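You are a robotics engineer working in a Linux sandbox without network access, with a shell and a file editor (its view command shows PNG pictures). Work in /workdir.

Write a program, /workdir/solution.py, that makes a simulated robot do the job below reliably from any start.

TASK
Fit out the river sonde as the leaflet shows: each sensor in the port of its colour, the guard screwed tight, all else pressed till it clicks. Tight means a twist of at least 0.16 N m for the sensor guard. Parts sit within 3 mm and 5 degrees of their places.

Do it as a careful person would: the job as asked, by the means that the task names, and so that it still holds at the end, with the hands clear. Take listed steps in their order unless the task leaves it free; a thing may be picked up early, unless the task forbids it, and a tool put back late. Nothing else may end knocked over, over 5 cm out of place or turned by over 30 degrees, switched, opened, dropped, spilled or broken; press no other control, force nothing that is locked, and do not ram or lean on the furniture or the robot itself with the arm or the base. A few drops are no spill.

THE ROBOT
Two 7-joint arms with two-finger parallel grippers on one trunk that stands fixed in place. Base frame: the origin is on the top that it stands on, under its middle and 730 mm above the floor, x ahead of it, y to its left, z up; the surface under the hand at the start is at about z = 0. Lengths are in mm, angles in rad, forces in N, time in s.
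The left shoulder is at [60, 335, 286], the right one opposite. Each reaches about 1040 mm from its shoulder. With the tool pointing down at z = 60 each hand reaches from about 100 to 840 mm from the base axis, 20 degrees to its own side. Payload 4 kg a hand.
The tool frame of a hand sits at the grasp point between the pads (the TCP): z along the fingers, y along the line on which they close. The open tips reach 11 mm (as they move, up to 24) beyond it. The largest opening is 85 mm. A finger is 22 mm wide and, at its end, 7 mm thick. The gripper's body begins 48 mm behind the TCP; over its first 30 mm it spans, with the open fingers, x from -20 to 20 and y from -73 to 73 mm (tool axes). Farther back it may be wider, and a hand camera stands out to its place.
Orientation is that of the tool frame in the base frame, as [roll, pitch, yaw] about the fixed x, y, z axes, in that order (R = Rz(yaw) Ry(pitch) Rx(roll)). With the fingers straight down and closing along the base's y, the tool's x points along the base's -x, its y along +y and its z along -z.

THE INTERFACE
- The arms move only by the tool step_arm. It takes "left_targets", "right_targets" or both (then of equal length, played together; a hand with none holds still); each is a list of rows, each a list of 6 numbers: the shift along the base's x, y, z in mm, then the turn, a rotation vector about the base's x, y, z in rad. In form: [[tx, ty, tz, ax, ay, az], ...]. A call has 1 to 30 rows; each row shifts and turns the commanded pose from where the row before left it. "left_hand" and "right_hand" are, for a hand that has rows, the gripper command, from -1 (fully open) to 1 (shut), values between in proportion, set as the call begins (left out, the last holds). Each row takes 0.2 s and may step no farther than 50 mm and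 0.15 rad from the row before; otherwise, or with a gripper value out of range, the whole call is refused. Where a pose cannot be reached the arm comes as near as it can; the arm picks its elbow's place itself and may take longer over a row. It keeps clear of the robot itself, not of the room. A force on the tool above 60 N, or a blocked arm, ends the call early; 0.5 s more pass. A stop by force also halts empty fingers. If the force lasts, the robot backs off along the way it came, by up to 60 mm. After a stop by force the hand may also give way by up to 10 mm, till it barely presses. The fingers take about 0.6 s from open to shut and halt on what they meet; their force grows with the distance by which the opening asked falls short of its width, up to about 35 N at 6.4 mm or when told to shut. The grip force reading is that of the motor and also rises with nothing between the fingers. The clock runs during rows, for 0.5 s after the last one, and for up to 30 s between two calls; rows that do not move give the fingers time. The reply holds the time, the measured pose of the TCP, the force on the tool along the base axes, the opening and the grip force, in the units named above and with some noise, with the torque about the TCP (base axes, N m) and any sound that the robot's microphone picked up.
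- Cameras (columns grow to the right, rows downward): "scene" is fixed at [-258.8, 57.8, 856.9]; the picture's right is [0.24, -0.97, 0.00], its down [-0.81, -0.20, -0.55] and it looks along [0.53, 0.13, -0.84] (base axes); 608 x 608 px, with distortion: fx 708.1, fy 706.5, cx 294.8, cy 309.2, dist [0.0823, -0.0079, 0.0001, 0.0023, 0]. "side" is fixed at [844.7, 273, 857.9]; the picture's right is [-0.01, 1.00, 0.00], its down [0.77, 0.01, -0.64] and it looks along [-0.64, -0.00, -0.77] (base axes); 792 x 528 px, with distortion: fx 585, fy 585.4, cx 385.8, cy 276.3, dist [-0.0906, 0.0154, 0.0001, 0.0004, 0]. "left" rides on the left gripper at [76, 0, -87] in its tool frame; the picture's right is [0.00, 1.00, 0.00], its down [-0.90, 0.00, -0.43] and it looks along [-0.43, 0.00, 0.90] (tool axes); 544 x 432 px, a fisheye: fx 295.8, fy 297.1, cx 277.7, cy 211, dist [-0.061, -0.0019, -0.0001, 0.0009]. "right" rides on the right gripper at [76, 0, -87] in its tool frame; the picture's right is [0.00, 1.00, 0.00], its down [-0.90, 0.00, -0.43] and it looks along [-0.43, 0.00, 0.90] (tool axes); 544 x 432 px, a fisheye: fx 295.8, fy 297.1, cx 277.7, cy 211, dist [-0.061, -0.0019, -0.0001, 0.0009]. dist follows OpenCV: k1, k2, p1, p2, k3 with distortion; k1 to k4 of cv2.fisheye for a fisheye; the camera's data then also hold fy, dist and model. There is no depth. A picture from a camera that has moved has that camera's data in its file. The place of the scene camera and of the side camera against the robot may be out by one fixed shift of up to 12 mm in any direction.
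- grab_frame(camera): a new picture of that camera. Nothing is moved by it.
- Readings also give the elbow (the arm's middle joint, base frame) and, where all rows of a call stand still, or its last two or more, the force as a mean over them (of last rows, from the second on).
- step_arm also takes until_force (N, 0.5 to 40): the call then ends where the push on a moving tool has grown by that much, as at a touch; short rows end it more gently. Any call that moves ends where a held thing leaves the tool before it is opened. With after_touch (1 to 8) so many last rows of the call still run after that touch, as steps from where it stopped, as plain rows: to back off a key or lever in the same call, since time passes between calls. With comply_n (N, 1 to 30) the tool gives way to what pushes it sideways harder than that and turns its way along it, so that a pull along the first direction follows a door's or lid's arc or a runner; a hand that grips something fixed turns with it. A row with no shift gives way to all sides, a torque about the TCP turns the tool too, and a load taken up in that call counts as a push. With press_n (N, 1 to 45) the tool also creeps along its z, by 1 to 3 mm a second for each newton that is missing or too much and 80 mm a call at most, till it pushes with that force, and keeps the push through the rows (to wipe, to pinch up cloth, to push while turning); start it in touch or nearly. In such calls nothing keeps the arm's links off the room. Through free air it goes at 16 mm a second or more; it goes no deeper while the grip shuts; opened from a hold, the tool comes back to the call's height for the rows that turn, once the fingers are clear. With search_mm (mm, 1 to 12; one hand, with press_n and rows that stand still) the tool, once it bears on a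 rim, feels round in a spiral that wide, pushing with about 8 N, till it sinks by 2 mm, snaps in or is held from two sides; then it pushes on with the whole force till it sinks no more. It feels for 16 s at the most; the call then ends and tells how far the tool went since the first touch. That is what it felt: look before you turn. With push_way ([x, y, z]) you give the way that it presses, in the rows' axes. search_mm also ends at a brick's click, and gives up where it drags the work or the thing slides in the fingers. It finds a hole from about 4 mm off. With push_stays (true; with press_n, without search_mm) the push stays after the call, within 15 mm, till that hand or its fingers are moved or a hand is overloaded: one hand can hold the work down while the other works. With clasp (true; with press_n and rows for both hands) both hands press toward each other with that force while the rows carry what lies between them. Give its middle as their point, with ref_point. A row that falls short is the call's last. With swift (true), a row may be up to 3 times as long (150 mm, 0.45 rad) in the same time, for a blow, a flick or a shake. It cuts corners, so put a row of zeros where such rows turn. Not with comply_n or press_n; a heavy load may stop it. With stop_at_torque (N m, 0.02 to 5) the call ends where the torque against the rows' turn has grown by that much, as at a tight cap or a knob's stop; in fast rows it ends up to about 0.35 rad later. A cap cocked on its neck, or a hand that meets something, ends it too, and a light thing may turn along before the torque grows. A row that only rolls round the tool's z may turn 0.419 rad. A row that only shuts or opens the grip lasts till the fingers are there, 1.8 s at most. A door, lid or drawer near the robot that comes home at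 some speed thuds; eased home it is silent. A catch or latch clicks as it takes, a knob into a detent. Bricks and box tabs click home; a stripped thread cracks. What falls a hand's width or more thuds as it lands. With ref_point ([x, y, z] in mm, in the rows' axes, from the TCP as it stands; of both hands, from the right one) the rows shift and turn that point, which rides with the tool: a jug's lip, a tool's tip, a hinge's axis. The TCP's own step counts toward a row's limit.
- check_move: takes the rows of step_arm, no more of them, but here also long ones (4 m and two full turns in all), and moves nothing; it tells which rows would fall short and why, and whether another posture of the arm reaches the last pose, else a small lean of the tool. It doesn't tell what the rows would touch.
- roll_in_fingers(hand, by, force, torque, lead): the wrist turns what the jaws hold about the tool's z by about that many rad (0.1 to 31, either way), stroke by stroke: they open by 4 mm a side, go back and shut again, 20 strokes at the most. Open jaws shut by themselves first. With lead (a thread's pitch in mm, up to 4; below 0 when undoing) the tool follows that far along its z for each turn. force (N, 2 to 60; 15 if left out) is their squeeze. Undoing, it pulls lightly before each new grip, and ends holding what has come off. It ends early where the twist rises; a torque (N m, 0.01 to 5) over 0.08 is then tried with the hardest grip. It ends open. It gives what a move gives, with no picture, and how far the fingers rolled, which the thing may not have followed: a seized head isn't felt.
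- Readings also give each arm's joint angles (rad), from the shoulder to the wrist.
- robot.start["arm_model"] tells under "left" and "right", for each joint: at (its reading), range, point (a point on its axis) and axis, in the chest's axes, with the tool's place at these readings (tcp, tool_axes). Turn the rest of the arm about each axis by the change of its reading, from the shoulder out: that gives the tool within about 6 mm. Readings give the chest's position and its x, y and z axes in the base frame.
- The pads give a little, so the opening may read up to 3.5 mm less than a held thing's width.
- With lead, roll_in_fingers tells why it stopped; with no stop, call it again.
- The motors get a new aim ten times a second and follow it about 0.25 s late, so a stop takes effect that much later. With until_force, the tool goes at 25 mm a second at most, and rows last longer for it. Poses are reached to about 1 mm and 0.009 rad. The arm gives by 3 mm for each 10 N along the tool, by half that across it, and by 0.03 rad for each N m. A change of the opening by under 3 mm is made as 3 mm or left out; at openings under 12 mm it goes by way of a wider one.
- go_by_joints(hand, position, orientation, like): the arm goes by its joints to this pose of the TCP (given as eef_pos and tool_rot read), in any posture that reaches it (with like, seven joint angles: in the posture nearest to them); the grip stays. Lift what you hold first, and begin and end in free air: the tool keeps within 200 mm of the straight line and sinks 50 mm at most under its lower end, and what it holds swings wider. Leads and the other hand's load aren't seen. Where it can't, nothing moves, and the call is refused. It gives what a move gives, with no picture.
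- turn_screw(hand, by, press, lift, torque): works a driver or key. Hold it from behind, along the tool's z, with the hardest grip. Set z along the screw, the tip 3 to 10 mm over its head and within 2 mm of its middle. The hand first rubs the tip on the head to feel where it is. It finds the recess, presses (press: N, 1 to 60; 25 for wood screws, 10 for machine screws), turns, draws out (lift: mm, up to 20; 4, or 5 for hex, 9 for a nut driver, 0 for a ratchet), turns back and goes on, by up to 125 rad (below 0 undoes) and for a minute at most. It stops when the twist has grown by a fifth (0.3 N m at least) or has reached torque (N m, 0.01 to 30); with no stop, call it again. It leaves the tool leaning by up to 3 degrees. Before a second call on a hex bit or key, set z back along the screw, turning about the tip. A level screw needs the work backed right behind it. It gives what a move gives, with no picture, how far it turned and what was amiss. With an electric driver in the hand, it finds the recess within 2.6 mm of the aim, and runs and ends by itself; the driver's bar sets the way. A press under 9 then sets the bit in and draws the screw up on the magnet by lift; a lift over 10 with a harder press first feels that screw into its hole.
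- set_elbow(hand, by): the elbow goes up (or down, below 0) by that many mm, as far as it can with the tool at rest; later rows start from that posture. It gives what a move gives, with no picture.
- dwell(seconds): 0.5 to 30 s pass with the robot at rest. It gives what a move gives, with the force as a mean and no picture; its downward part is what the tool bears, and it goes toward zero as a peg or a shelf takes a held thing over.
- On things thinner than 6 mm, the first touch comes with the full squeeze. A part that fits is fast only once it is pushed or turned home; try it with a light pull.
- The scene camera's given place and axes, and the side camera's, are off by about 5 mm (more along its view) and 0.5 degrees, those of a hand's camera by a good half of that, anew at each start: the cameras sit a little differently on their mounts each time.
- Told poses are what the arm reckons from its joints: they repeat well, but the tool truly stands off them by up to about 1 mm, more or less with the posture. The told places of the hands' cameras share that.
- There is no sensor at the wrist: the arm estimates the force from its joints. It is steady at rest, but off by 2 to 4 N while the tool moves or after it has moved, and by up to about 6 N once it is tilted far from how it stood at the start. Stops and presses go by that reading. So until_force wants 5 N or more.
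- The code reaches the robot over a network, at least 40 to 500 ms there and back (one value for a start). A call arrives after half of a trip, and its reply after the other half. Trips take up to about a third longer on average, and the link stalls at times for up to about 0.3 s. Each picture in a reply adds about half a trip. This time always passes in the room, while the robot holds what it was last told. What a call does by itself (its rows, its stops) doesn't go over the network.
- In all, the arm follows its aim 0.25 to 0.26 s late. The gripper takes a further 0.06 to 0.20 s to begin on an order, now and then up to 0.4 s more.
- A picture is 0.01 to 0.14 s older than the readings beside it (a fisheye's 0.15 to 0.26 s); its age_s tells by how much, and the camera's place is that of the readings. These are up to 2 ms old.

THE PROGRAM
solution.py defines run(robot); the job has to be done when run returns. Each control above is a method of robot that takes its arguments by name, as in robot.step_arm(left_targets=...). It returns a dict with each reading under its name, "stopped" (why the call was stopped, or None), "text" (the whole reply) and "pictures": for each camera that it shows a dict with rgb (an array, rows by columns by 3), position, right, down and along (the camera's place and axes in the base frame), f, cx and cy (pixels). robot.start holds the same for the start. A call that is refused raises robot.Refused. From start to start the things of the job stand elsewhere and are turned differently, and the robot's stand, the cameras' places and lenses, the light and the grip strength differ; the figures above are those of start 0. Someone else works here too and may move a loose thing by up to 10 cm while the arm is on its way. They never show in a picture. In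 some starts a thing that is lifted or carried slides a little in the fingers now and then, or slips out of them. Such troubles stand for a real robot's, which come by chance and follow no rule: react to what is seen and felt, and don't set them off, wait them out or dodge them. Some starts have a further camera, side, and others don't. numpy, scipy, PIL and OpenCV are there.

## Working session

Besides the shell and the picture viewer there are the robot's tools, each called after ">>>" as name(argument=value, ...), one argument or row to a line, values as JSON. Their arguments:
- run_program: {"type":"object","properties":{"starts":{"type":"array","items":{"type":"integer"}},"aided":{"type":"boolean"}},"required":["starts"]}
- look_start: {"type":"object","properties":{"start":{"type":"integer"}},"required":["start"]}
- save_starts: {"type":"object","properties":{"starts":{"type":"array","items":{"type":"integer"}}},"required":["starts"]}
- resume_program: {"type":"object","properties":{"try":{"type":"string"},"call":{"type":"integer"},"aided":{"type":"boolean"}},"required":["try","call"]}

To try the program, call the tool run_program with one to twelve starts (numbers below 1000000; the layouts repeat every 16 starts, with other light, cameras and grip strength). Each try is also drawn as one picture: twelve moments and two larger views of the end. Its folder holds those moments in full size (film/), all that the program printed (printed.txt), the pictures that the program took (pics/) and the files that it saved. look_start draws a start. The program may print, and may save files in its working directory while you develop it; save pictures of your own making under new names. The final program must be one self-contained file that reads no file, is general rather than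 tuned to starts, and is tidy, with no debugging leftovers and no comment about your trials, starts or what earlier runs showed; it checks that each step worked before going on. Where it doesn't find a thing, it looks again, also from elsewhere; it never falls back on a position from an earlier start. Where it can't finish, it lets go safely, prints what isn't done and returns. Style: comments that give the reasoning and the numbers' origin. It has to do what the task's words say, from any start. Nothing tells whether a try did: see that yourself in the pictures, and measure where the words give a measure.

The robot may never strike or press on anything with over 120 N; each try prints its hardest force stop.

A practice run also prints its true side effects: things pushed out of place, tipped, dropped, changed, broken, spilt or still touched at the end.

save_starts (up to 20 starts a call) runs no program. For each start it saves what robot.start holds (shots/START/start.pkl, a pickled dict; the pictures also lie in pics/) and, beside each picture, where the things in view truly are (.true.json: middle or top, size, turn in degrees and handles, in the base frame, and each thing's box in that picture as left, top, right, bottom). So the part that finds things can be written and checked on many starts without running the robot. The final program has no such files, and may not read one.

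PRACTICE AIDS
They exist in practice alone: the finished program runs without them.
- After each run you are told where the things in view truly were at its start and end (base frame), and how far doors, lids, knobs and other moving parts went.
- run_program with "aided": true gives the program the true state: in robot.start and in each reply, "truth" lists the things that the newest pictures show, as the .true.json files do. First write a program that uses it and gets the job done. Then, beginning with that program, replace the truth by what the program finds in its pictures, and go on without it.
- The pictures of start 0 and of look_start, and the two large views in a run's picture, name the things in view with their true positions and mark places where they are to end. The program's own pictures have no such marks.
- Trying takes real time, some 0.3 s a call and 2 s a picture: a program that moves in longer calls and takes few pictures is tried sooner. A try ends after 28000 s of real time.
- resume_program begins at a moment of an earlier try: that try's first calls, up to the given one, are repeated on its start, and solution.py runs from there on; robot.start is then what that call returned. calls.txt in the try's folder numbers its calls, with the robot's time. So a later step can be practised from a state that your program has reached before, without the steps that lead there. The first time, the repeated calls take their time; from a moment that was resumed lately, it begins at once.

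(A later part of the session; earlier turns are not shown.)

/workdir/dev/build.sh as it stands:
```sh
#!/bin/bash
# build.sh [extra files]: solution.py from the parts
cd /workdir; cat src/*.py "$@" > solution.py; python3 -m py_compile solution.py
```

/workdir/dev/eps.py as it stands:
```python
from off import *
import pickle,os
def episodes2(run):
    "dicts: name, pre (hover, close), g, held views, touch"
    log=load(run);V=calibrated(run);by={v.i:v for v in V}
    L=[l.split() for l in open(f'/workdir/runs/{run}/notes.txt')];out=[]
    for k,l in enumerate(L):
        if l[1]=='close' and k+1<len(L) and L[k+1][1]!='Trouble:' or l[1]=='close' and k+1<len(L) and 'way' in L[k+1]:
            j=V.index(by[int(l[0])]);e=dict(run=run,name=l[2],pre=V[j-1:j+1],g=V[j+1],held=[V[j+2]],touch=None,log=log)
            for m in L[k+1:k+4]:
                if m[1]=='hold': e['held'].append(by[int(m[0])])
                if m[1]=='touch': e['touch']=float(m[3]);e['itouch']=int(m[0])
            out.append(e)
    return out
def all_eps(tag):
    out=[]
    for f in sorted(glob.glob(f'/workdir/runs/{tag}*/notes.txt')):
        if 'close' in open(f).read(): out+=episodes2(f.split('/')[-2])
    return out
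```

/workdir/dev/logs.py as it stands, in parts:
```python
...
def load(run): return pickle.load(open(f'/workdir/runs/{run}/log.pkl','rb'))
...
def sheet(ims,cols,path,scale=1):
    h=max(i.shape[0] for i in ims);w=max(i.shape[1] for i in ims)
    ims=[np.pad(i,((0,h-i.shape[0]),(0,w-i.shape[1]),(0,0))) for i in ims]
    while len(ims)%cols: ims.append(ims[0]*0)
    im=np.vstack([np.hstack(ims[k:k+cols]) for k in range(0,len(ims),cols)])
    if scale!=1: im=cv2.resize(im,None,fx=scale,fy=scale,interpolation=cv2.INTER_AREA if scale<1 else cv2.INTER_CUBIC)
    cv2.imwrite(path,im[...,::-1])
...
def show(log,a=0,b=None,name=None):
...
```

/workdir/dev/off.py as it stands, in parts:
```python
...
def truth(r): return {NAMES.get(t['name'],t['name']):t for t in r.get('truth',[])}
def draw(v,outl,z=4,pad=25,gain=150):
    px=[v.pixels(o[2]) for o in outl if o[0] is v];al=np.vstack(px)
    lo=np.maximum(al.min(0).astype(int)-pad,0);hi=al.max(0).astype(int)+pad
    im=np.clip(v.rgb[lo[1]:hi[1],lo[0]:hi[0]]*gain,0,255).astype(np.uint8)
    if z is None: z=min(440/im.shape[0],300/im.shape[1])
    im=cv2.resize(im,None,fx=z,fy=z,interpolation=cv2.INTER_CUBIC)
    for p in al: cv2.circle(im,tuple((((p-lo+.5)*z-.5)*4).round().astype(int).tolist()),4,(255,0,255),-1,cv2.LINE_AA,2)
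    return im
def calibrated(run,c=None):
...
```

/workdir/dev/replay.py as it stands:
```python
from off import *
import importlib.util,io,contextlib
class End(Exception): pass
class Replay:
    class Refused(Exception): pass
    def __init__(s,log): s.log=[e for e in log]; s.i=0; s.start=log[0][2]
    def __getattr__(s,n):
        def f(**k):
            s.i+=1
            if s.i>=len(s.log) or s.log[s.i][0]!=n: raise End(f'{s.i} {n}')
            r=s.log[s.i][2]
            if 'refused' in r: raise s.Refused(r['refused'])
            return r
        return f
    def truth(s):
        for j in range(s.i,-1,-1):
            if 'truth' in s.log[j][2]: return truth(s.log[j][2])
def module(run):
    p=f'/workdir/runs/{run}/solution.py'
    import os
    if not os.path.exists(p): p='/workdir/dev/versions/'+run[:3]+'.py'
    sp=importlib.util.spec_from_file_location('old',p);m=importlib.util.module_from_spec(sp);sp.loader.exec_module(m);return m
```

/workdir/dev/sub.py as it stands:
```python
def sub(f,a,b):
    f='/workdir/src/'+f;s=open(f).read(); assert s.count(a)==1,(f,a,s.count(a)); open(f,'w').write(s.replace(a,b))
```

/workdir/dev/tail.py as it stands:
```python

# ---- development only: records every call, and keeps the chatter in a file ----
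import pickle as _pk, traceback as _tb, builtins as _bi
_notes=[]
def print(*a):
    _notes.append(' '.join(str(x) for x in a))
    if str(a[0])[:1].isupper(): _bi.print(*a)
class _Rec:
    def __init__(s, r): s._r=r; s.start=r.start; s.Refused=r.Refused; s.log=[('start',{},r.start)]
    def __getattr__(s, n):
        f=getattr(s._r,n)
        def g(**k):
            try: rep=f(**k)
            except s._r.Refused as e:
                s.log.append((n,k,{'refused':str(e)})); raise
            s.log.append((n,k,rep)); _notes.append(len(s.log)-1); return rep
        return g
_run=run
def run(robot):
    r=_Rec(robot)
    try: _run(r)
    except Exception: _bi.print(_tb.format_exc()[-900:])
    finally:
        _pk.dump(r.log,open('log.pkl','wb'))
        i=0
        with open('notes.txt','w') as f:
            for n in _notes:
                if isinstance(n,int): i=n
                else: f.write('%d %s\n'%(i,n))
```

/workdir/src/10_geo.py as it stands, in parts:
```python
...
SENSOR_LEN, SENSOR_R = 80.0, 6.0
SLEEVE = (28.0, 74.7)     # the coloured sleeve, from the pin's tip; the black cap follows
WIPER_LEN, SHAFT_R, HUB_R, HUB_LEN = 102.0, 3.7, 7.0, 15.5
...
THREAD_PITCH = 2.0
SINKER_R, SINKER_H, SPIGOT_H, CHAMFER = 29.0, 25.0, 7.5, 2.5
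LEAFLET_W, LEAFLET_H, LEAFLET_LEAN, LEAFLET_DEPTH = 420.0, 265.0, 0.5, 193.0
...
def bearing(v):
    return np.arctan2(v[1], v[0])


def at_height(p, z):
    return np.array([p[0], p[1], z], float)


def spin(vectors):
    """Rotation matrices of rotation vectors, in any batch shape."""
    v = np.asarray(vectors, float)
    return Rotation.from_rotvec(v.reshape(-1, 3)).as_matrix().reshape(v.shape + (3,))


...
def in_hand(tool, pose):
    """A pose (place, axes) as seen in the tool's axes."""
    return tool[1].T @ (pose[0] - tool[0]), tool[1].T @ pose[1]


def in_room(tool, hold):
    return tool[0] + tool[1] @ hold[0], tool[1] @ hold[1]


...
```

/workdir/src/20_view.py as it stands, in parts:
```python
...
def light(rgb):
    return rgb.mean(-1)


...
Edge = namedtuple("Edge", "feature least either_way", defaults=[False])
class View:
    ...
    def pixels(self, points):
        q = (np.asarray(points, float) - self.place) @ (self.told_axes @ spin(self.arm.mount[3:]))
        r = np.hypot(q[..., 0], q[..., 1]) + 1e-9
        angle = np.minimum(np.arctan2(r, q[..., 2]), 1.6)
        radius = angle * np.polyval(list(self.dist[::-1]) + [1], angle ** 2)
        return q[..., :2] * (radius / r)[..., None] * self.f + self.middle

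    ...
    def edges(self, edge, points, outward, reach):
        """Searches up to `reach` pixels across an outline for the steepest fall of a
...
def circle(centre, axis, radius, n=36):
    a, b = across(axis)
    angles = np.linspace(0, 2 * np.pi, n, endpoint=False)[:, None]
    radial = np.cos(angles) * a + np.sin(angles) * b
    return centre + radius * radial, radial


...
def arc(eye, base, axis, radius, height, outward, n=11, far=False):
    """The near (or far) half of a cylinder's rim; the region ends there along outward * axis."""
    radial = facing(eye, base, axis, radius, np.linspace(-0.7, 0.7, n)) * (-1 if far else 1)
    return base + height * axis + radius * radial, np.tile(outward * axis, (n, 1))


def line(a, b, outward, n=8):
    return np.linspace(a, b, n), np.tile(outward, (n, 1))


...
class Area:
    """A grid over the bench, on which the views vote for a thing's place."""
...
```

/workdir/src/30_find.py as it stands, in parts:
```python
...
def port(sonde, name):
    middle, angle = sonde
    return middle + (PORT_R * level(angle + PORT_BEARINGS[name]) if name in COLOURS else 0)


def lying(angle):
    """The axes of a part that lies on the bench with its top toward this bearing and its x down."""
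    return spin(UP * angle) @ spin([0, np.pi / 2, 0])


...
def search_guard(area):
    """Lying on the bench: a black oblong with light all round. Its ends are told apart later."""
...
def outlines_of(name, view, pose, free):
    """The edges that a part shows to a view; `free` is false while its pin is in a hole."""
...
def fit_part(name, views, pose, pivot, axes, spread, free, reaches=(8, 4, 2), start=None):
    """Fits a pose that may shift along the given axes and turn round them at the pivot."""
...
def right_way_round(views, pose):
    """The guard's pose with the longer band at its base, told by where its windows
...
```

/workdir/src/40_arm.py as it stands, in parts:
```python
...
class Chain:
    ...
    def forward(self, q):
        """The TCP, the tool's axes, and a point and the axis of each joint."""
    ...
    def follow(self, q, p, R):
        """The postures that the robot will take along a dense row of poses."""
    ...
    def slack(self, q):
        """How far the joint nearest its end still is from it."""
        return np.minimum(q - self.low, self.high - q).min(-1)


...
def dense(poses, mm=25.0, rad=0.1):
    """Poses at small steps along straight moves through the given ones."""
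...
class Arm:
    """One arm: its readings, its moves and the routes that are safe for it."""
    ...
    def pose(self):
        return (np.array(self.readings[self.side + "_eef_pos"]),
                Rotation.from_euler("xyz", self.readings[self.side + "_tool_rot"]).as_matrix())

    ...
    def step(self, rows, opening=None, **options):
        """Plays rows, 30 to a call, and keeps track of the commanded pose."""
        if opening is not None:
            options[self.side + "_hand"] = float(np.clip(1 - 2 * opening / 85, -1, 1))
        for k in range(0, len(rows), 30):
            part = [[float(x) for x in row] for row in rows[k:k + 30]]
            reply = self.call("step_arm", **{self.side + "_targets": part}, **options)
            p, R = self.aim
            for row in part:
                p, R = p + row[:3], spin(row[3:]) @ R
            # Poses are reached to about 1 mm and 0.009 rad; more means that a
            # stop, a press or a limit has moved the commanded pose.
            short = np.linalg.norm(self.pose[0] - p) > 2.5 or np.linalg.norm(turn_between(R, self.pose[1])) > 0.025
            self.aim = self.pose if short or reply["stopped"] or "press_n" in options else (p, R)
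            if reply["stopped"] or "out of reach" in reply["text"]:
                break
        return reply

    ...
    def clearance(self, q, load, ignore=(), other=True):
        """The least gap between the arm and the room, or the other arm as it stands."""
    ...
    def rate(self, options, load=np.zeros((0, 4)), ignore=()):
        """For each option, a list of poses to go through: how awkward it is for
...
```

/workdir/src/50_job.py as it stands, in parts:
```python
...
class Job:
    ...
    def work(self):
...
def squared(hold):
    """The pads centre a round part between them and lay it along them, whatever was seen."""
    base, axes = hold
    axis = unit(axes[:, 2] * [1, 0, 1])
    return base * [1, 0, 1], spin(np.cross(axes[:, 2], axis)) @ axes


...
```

```bash
cd /workdir/dev; cat > t10.py <<'E'
from replay import *
run=sys.argv[1]
M=module(run);log=load(run);R=Replay(log);M.print=lambda *a:None
job=M.Job(R);notes=[]
old=M.Arm.go_to_best;oldt=M.Arm.travel;oldr=M.Arm.route
def r(s,goal,posture,then):
    x=oldr(s,goal,posture,then);notes.append(('route',x is not None));return x
def t(s,poses,posture,opening=None):
    notes.clear();i=R.i
    ok=oldt(s,poses,posture,opening)
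    if not ok: print(' travel fails',s.side,i,R.i,notes,'q',s.q,'->',posture,'gap %.0f %.0f'%tuple(s.clearance(np.array([s.q,posture]),s.load)),[(e[0],e[2].get('refused') or e[2]['text'][:150]) for e in log[i+1:R.i+1] if e[0]!='step_arm'])
    return ok
def g(s,options,extra=0.0,opening=None,**k):
    try: return old(s,options,extra,opening,**k)
    except M.Trouble:
        c,p=s.rate(options,**k);print('NO WAY',R.i,'finite',np.isfinite(c).sum(),np.isfinite(c+extra).sum(),'of',len(c));raise SystemExit
M.Arm.go_to_best=g;M.Arm.travel=t;M.Arm.route=r
try: job.work()
except Exception as e: print(repr(e))
E
for s in 18 25 22 24 27; do echo == $s; python3 t10.py 014_start$s | cut -c1-420 | tail -8; done
```

```text
== 18
 travel fails right 165 166 [('route', False), ('route', False)] q [ 1.34  0.99 -0.    0.57  0.    1.58 -0.97] -> [1.17 0.22 0.   1.8  0.   1.12 2.75] gap 54 13 [('go_by_joints', 't: 262.6\nleft_eef_pos: [339.6, 328.7, 793.3]\nleft_tool_rot: [-2.485, -0.661, -0.899]\nleft_wrist_force: [1.7, 1.4, -0.1]\nleft_ft_torque: [-0.17, 0.04, ')]
NO WAY 166 finite 24 1 of 24
== 25
 travel fails right 171 172 [('route', True)] q [ 1.49  0.68 -0.02  1.33  0.02  1.13 -2.18] -> [ 1.11  0.12  0.    1.92  0.    1.1  -0.33] gap 16 13 [('check_move', 'right hand would fall short: row 1, 2, 3, 4, 5 (row 1: the arm would meet the other arm; short by 23.0 mm and 0.0 rad; another posture of the arm reac')]
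NO WAY 172 finite 24 1 of 24
== 22
 travel fails right 8 8 [('route', False)] q [ 0.94  0.03  0.05  1.7   0.1   1.55 -2.47] -> [ 0.   -0.2   0.    0.6   0.    1.85 -2.4 ] gap 67 -30 []
Trouble("the right arm can't get out of the way")
== 24
 travel fails right 8 8 [('route', False)] q [ 0.97  0.03  0.08  1.71  0.1   1.54 -2.47] -> [ 0.   -0.2   0.    0.6   0.    1.85 -2.4 ] gap 63 -28 []
Trouble("the right arm can't get out of the way")
== 27
 travel fails right 164 165 [('route', False), ('route', False)] q [ 1.3   1.   -0.02  0.55  0.02  1.59  0.61] -> [ 1.05  0.26  0.    1.74  0.    1.14 -0.27] gap 57 13 [('go_by_joints', 't: 289.7\nleft_eef_pos: [340.0, 328.9, 792.6]\nleft_tool_rot: [-2.422, -0.589, -1.005]\nleft_wrist_force: [2.0, 1.1, -0.1]\nleft_ft_torque: [-0.01, 0.28, ')]
NO WAY 165 finite 24 1 of 24
```

```bash
cd /workdir/dev; cat > t13.py <<'E'
from replay import *
run=sys.argv[1]
M=module(run);log=load(run);R=Replay(log);M.print=lambda *a:None
job=M.Job(R);oldr=M.Arm.route
def r(s,goal,posture,then):
    x=oldr(s,goal,posture,then)
    if x is None and R.i>160:
        even = np.linspace(s.q, posture, int(np.abs(posture - s.q).max() / 0.15) + 2)
        p, Rr, _, _ = s.chain.forward(even);print(p[::4],s.clearance(even,s.load),s.chain.low,s.chain.high)
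        for floor in(0,190,250,310,370):
            path=M.dense([s.aim]+[(M.at_height(a,max(a[2],floor)),b) for a,b in zip(p,Rr)]+[goal]);P=s.chain.follow(s.q,*path)
            if P is None: print(floor,'no follow');continue
            on=s.chain.follow(P[-1],*M.dense([goal]+then))
            print(floor,s.chain.slack(P).min(),s.clearance(P,s.load).round(),None if on is None else s.chain.slack(on).min())
        print(s.load,s.room.things.keys());raise SystemExit
    return x
M.Arm.route=r
job.work()
E
python3 t13.py 014_start18
```

```text
[[207.24 318.17 208.28]
 [208.08 287.74 226.75]
 [210.65 249.93 240.86]
 [213.69 205.65 250.72]
 [215.65 155.98 256.32]
 [214.9  102.17 257.53]
 [209.89  45.7  254.11]] [53.47 49.11 41.6  35.93 32.75 32.62 35.84 42.35 51.85 63.78 68.39 63.33 61.21 63.15 65.09 64.81 66.1  68.4  68.4  60.94 48.9  37.24 26.1  16.29 10.64  9.16 13.29] [-3.05 -2.2  -3.05  0.03 -3.05 -2.04 -3.05] [3.05 2.2  3.05 2.53 3.05 2.04 3.05]
0 0.4470408110586126 [54. 53. 53. 49. 45. 42. 39. 36. 34. 33. 32. 33. 34. 36. 39. 42. 47. 52. 58. 64. 68. 68. 66. 63. 62. 61. 62. 63. 66. 65. 65. 65. 65. 66. 67. 68. 68. 68. 67. 61. 55. 49.
 43. 37. 32. 26. 21. 16. 13. 11. 10.  9. 10. 13.] 0.5819322047625439
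190 0.4470408110586126 [54. 53. 53. 49. 45. 42. 39. 36. 34. 33. 32. 33. 34. 36. 39. 42. 47. 52. 58. 64. 68. 68. 66. 63. 62. 61. 62. 63. 66. 65. 65. 65. 65. 66. 67. 68. 68. 68. 67. 61. 55. 49.
 43. 37. 32. 26. 21. 16. 13. 11. 10.  9. 10. 13.] 0.5819322047625439
250 0.29799236641995197 [54. 58. 59. 54. 50. 46. 43. 40. 37. 35. 34. 33. 34. 35. 37. 40. 43. 48. 53. 58. 64. 68. 68. 67. 64. 62. 61. 62. 63. 66. 65. 65. 65. 65. 66. 67. 68. 68. 68. 67. 61. 55.
 49. 43. 37. 32. 26. 21. 16. 13. 11. 10.  9. 10. 13.] 0.581717543197531
310 no follow
370 no follow
[[-4.11 -0.12 80.62 10.  ]
 [-4.14 -0.08 74.47 10.  ]
 [-4.17 -0.04 68.32 10.  ]
 [-4.2   0.   62.16 10.  ]
 [-4.23  0.04 56.01 10.  ]
 [-4.26  0.08 49.85 10.  ]
 [-4.29  0.12 43.7  10.  ]
 [-4.33  0.16 37.55 10.  ]
 [-4.36  0.21 31.39 10.  ]
 [-4.39  0.25 25.24 10.  ]
 [-4.42  0.29 19.09 10.  ]
 [-4.45  0.33 12.93 10.  ]
 [-4.48  0.37  6.78 10.  ]
 [-4.51  0.41  0.63 10.  ]] dict_keys(['plate', 'clamp', 'sonde', 'holder', 'wiper', 'guard', 'sinker', 'yellow', 'red', 'blue'])
```

```bash
cd /workdir/dev; python3 - <<'E'
from logs import *
log=load('014_start25');show(log,150,173,'conduct')
for i in range(150,173):
    n,k,r=log[i]
    if n=='check_move': print(i,r.get('refused') or r['text'][:500])
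print(log[168][2]['text'][-700:]);print(log[169][2]['text'][-700:])
import collections
c=collections.Counter()
for f in glob.glob('../runs/014*/log.pkl'):
    for n,k,r in load(f.split('/')[-2]):
        if n=='check_move': c[(r.get('refused') or r['text'])[:90]]+=1
print(c)
E
```

```text
150 r (3, [0.0, 0.0, 0.0]) {'right_hand': 0.44} -> (234.8, [208.7, -8.5, 154.2], 'F', [-3.1, -0.4, 1.0], 'w', 23.8)   [([100.0, 215.0, 47.0], -68.0, 0)]
151 r (2, [-0.1, 0.1, 70.0])  -> (235.9, [208.4, -8.3, 225.1], 'F', [-1.3, -0.7, 1.0], 'w', 23.8)   [([100.0, 215.0, 47.0], -68.0, 0)]
153 r (9, [-109.2, 225.3, -56.1]) {'right_hand': -1.0} -> (238.7, [99.6, 216.5, 168.1], 'F', [-1.9, 0.2, 0.3], 'w', 85.0)   [([100.0, 215.0, 47.0], -68.0, 0)]
154 r (1, [0.0, 0.0, 0.0])  -> (239.5, [99.7, 216.3, 168.4], 'F', [-2.2, -0.3, -0.1], 'w', 85.0)   [([100.0, 215.0, 47.0], -68.0, 0)]
155 look right
156 r (2, [-2.4, 1.2, -42.0]) {'right_hand': 0.25} -> (241.2, [96.7, 218.4, 126.4], 'F', [-2.7, 0.6, -0.4], 'w', 32.4)   [([100.0, 215.0, 47.0], -68.0, 0)]
157 r (1, [0.0, 0.0, 0.0])  -> (242.0, [96.8, 218.3, 126.2], 'F', [-2.6, 0.4, -0.8], 'w', 32.4)   [([100.0, 215.0, 47.0], -68.0, 0)]
158 look right
159 r (2, [-0.1, -0.6, 0.0])  -> (243.4, [97.5, 217.3, 126.4], 'F', [-2.9, 1.2, 0.2], 'w', 32.4)   [([100.0, 215.0, 47.0], -68.0, 0)]
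160 r (2, [-0.8, 0.4, -0.2])  -> (244.4, [96.2, 217.9, 126.1], 'F', [-3.4, 0.8, 0.7], 'w', 32.4)   [([100.0, 215.0, 47.0], -68.0, 0)]
161 r (2, [0.5, -0.2, 0.1])  -> (245.5, [96.7, 217.8, 126.5], 'F', [-2.9, -0.7, 1.2], 'w', 32.4)   [([100.0, 215.0, 47.0], -68.0, 0)]
162 r (8, [-0.0, -0.1, -38.5]) {'until_force': 8.0} -> (247.8, [97.0, 217.5, 87.4], 'F', [-2.9, 0.0, 3.0], 'w', 32.4)   [([100.0, 215.0, 47.0], -68.0, 0)]
163 r (2, [-0.3, 0.2, 0.6])  -> (248.8, [96.9, 217.7, 88.9], 'F', [-1.7, -0.8, 1.1], 'w', 32.4)   [([100.0, 215.0, 47.0], -68.0, 0)]
164 r (2, [-0.2, 0.0, -0.9])  -> (249.8, [96.4, 218.1, 87.5], 'F', [-2.1, 0.2, 1.0], 'w', 32.4)   [([100.0, 215.0, 47.0], -68.0, 0)]
165 r (2, [0.3, -0.4, 0.5])  -> (250.9, [96.5, 218.0, 88.5], 'F', [-3.0, -0.3, 1.0], 'w', 32.4)   [([100.0, 215.0, 47.0], -68.0, 0)]
166 r (3, [0.0, 0.0, 0.0]) {'right_hand': 1.0} -> (252.6, [96.5, 218.0, 88.5], 'F', [-3.1, -0.3, 1.0], 'w', 12.1)   [([100.0, 215.0, 47.0], -67.0, 0)]
167 r (1, [0.0, 0.0, 0.0])  -> (253.4, [96.5, 218.0, 88.5], 'F', [-3.0, -0.3, 1.1], 'w', 12.1)   [([100.0, 215.0, 47.0], -67.0, 0)]
168 look right
169 r (6, [0.0, 0.0, 120.0])  -> (255.3, [96.5, 217.6, 169.2], 'F', [-4.6, 1.3, 2.0], 'w', 12.1)   [([100.0, 215.0, 128.0], -67.0, 0)]
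170 r (1, [0.0, 0.0, 0.0])  -> (256.1, [96.5, 217.5, 168.9], 'F', [-4.6, 1.3, 2.0], 'w', 12.1)   [([100.0, 215.0, 128.0], -67.0, 0)]
171 look right
152 every row is in reach
172 right hand would fall short: row 1, 2, 3, 4, 5 (row 1: the arm would meet the other arm; short by 23.0 mm and 0.0 rad; another posture of the arm reaches the last pose)
taken
t_joint angles: [-0.319, -0.201, -0.068, 0.597, -0.213, 1.862, 0.679]
left_elbow: [-22.1, 309.0, 698.0]
right_eef_pos: [96.5, 217.6, 169.2]
right_tool_rot: [-3.14, -0.003, -0.667]
right_wrist_force: [-4.6, 1.3, 2.0]
right_ft_torque: [-0.24, -0.59, 0.0]
right_opening: 12.1
right_grasp_force: 36.4
right_joint angles: [1.491, 0.682, -0.023, 1.328, 0.019, 1.133, -2.183]
right_elbow: [86.1, -65.9, 613.0]
right hand out of reach, approached as far as the arm can: row 5 (row 5: the arm would meet the other arm; short by 19.0 mm and 0.0 rad)
right joints allow a turn about the tool's z of: [0.0, -0.349]
chest position: [0.1, 0.1, 285.8]
chest axes: [[1.0, 0.0, 0.0], [0.0, 1.0, 0.0], [0.0, 0.0, 1.0]]
Counter({'every row is in reach': 224, 'right hand would fall short: row 1, 2, 3, 4, 5 (row 1: the arm would meet the other arm; s': 3})
```

```bash
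cd /workdir/dev; python3 - <<'E'
from off import *
V=calibrated('014_start26');by={v.i:v for v in V};ims=[]
for i in (239,243,251,275,278,286,289,300,311,331,334,354):
    v=by[i];name='guard' if i<320 else 'sinker';t=v.truth[name];c=np.array(t['centre'])
    if name=='guard' and t['tilt']>45: R=S.lying(np.radians(149));pose=(c-61*R[:,2],R)
    else: pose=(c-[0,0,61 if name=='guard' else 12.5],np.eye(3))
    im=v.raw.copy()
    im[v.clear==0]=(im[v.clear==0]*.8+[0,0,40]).astype(np.uint8)
    for o in S.outlines_of(name,v,pose,True):
        for p in v.pixels(o[2]): cv2.circle(im,tuple(p.round().astype(int).tolist()),1,(255,0,255),-1)
    ims.append(im)
sheet(ims,4,'o.png',.9)
E
```

```text
(no output)
```

View /workdir/dev/o.png

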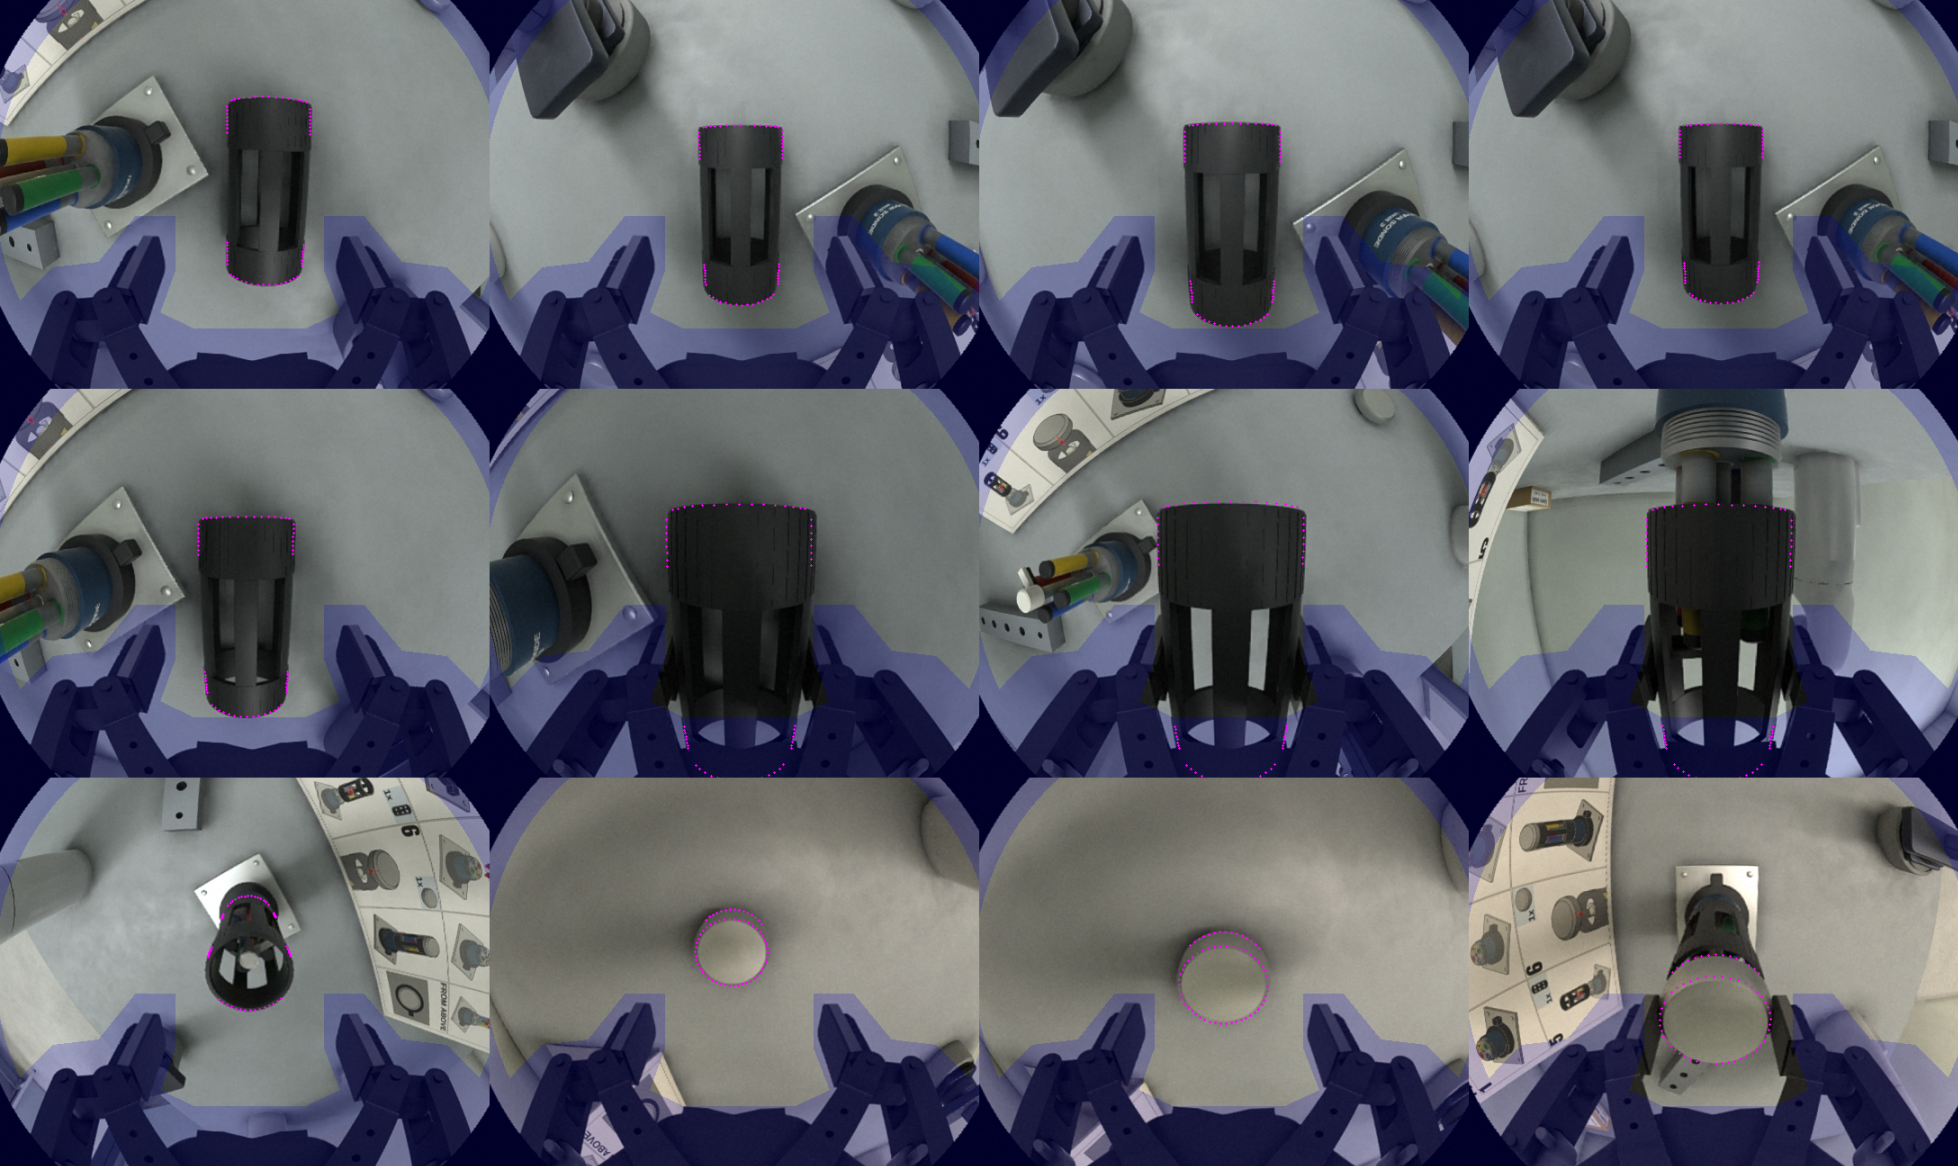

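```bash
cd /workdir/dev; python3 - <<'E'
from off import *
I=np.eye(3);E=1e-3
V=calibrated('014_start26');by={v.i:v for v in V};ims=[]
for i in (239,243,248,251,265,270,275,278):
    v=by[i];c=np.array(v.truth['guard']['centre'])
    area=S.Area([v],c[:2]+[5,-4],18,122,cell=2);sc,pose=S.search_guard(area)
    sh,p,x=S.fit_part('guard',[v],pose,c,I,[6,6,E,E,E,.15],False,(20,10,4,2))
    ev,q=S.right_way_round([v],p)
    print(i,round(sc,2),pose[0],round(sh,2),q[0]+61*q[1][:,2],np.degrees(S.bearing(q[1][:,2])).round(1),round(ev,3))
for i in (331,334,341,344,348,354):
    v=by[i];c=np.array(v.truth['sinker']['centre']);pose=(c-[0,0,12.8],I)
    ims.append(draw(v,S.outlines_of('sinker',v,pose,True),4,12))
    print(i,S.fit_part('sinker',[v],pose,c,I,[4,4,E,E,E,E],False,(4,3,2))[::2])
sheet(ims,3,'o.png')
E
```

```text
239 0.8 [238.83   9.5   29.  ] 1.0 [190.39  36.02  29.  ] 148.3 0.098
243 0.77 [250.83   1.5   29.  ] 0.81 [190.42  35.39  29.  ] 148.5 0.069
248 0.75 [236.83  11.5   29.  ] 0.81 [190.21  36.2   29.  ] 148.7 0.127
251 0.71 [250.83  -0.5   29.  ] 0.63 [190.06  35.2   29.  ] 148.5 0.111
265 0.78 [250.83   1.5   29.  ] 0.74 [190.56  35.1   29.  ] 148.2 0.041
270 0.8 [238.83   9.5   29.  ] 0.85 [190.28  35.84  29.  ] 148.3 0.134
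275 0.78 [250.83  -0.5   29.  ] 0.68 [190.46  34.96  29.  ] 148.4 0.085
278 0.74 [236.83  11.5   29.  ] 0.73 [190.86  36.3   29.  ] 148.5 0.105
331 (np.float64(0.49206349206349204), array([ 1.53, -0.55, -0.  , -0.  , -0.  , -0.  ]))
334 (np.float64(0.38095238095238093), array([-1.65,  0.12, -0.  , -0.  ,  0.  , -0.  ]))
341 (np.float64(0.4444444444444444), array([ 1.16, -0.31,  0.  , -0.  , -0.  , -0.  ]))
344 (np.float64(0.4444444444444444), array([ 1.4 ,  0.03, -0.  , -0.  , -0.  ,  0.  ]))
348 (np.float64(0.4603174603174603), array([ 1.12, -0.68, -0.  , -0.  , -0.  , -0.  ]))
354 (np.float64(0.5079365079365079), array([ 1.11,  0.41, -0.  , -0.  , -0.  , -0.  ]))
```

View /workdir/dev/o.png

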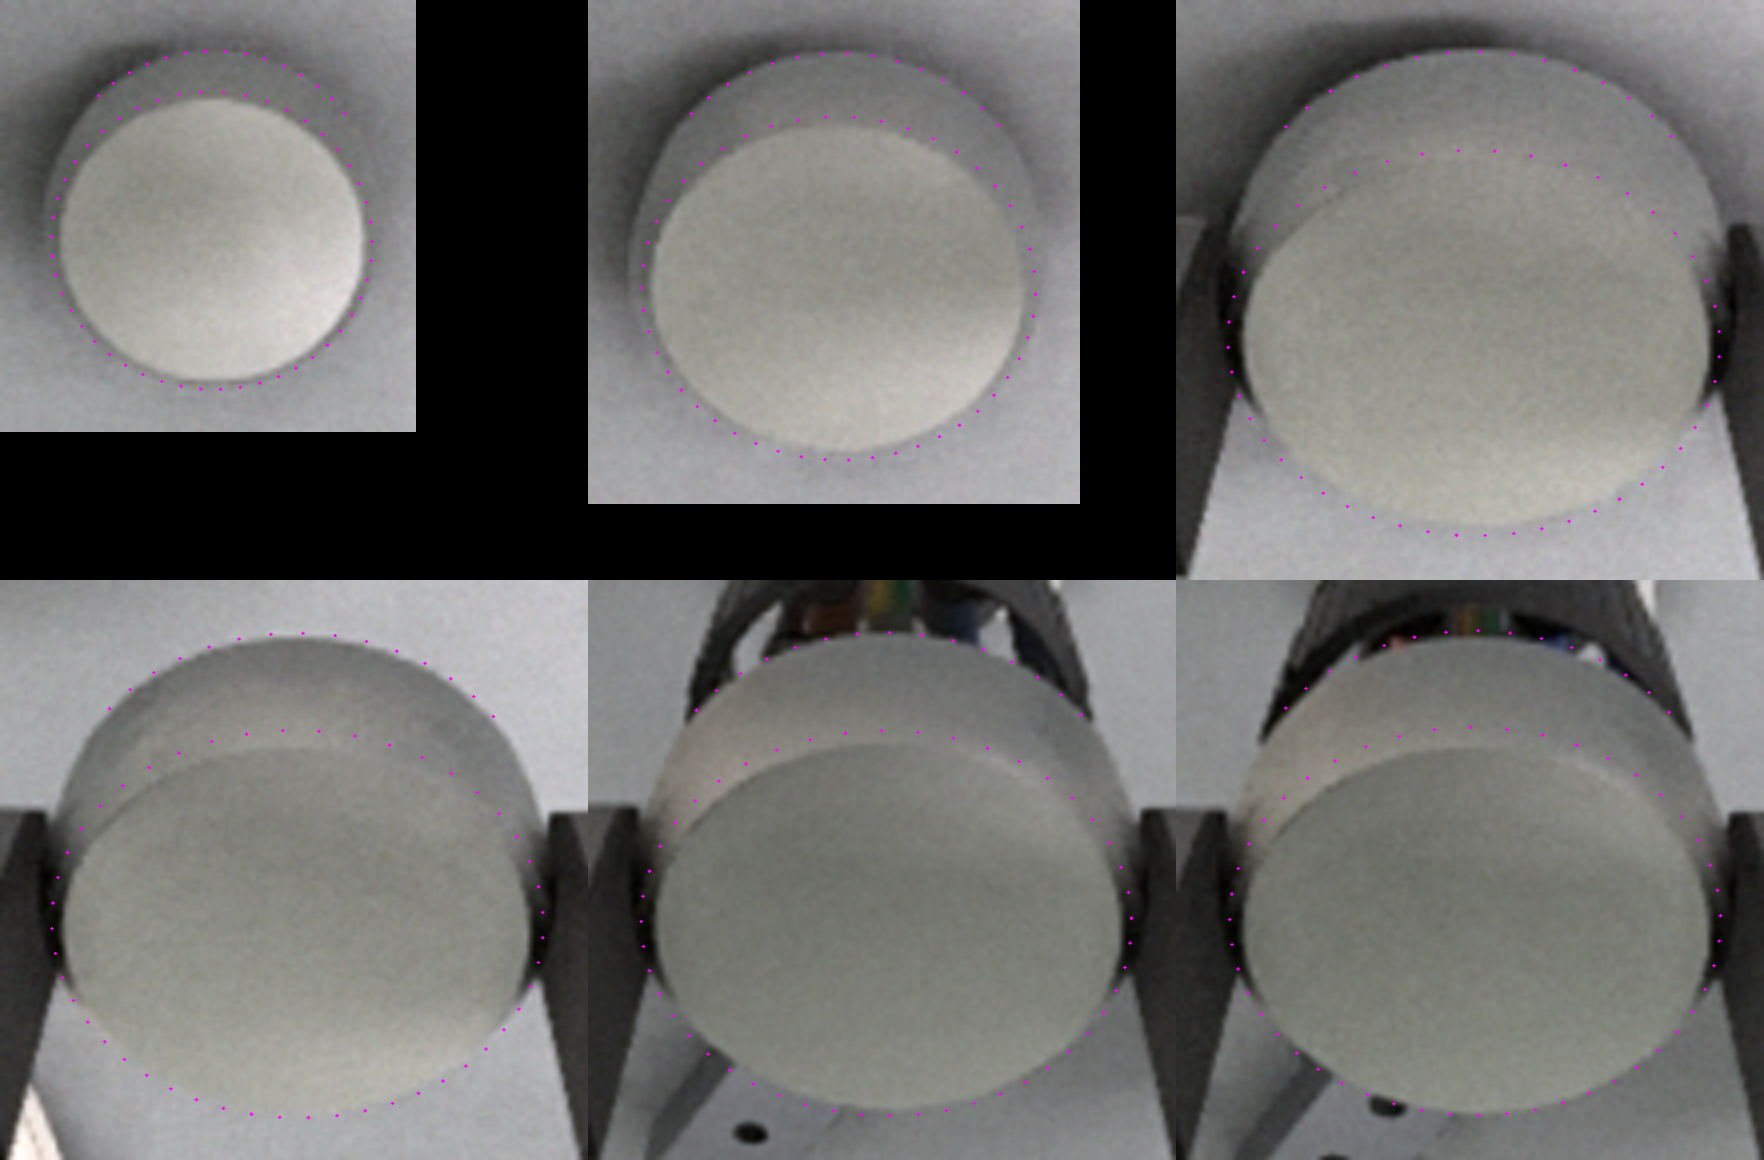

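```bash
cd /workdir/dev; python3 - <<'E'
from sub import sub
sub('10_geo.py','SLEEVE = (28.0, 74.7)','SLEEVE = (28.8, 74.9)')
sub('10_geo.py','29.0, 25.0, 7.5, 2.5','29.0, 25.0, 7.5, 4.0')
E
./build.sh dev/tail.py; cat > t14.py <<'E'
from eps import *
I=np.eye(3);E=1e-3
def off(v,e,P,N,way,reach=6):
    px,w,ok=v.edges(e,P,N,reach);g=((px-v.pixels(P))*w).sum(1)
    sc=((v.pixels(P+.1*way)-v.pixels(P))*w).sum(1)*10
    return float(np.median((g/sc)[ok])) if ok.sum()>2 else np.nan
res=[]
for e in all_eps('014'):
    name=e['name']
    if name not in S.COLOURS+('wiper',) or e['touch'] is None: continue
    t=e['pre'][1].truth[name];R=I if name!='wiper' else S.spin(S.UP*(t['yaw']+90)*S.DEG)
    p=np.r_[t['centre'][:2],7]-(7*R[:,0] if name=='wiper' else 0)
    sh,pose,_=S.fit_part(name,[e['pre'][1]],(p,R),p,I,[4,4,E,E,E,.2],False,(5,3,2))
    hold=S.squared(S.in_hand(e['g'].tool,pose))
    if name!='wiper':
        r=e['log'][e['itouch']][2];s=e['g'].arm.side
        tip=S.in_room((np.array(r[s+'_eef_pos']),Rot.from_euler('xyz',r[s+'_tool_rot']).as_matrix()),hold)[0]
        res.append((round(np.linalg.norm((tip-S.port(e['g'].arm.sonde,name))[:2]),1),e['touch']>7));continue
    row=[]
    for v in [e['pre'][1],e['g']]+e['held']:
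        b,R=S.in_room(v.tool,hold) if v is not e['pre'][1] else pose
        ax=R[:,2];X,Y=R[:,0],R[:,1];rod=(v.place,b,ax);c=b+87*ax+21*X
        dk=S.Edge(lambda rgb:-S.light(rgb),.03)
        tip=S.arc(*rod,4,30,-1,7) if v in (e['g'],e['pre'][1]) else S.arc(*rod,1.5,0,-1,5)
        row.append('[hub %4.1f end %4.1f tip %4.1f]'%(off(v,S.Edge(S.light,.03,True),*S.arc(*rod,6.5,102,1,far=True),X,4),off(v,S.Edge(S.light,.05),*S.line(c-2*Y,c+2*Y,X,5),X,5),off(v,dk,*tip,X,8)))
    print(e['run'][-2:],'%.2f'%sh,*row)
print(sorted(res))
E
python3 t14.py | sed 's/np.float64//g'
```

```text
17 0.84 [hub -0.6 end -2.2 tip -1.2] [hub -0.4 end -0.4 tip -1.7] [hub -0.5 end -0.5 tip -2.3] [hub  0.9 end  nan tip -1.6] [hub  0.9 end  nan tip  4.7]
19 0.76 [hub -0.5 end -0.1 tip -2.3] [hub -0.4 end -0.0 tip -2.0] [hub -0.3 end -0.0 tip -2.6] [hub -0.3 end -0.0 tip  5.7] [hub -0.4 end -0.0 tip -3.0]
20 0.76 [hub -0.5 end -2.2 tip -2.2] [hub -0.4 end -0.3 tip -1.8] [hub -0.3 end -0.3 tip -1.8] [hub -0.2 end -0.3 tip  6.0] [hub -0.2 end -0.3 tip -1.7]
23 0.89 [hub -0.5 end -0.1 tip -2.2] [hub -0.2 end -0.1 tip -1.9] [hub -0.6 end  nan tip -2.2] [hub -0.6 end  nan tip  nan] [hub -0.6 end  nan tip  4.5]
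26 1.00 [hub -0.5 end -0.0 tip -1.6] [hub  0.3 end  0.2 tip -1.4] [hub  0.1 end  0.2 tip -1.9] [hub -0.1 end  0.2 tip -1.7] [hub -0.1 end  0.2 tip  1.9]
27 0.65 [hub -0.4 end -0.2 tip -1.5] [hub -0.3 end -0.2 tip -1.7] [hub -0.4 end -0.2 tip -2.0] [hub -0.8 end -0.2 tip -2.0] [hub -0.5 end -0.2 tip  4.7]
[((0.1), False), ((0.2), False), ((0.2), False), ((0.2), False), ((0.2), False), ((0.3), False), ((0.3), False), ((0.4), False), ((0.4), False), ((0.4), False), ((0.5), False), ((0.5), False), ((0.5), False), ((0.5), False), ((0.5), False), ((0.6), False), ((0.6), False), ((0.6), False), ((0.6), False), ((0.6), False), ((0.6), False), ((0.7), False), ((0.7), False), ((0.7), False), ((0.8), False), ((0.9), False), ((1.0), False), ((1.4), False), ((1.5), True), ((1.6), True), ((1.8), True), ((2.0), True), ((2.0), True), ((2.1), True), ((2.3), True)]
```

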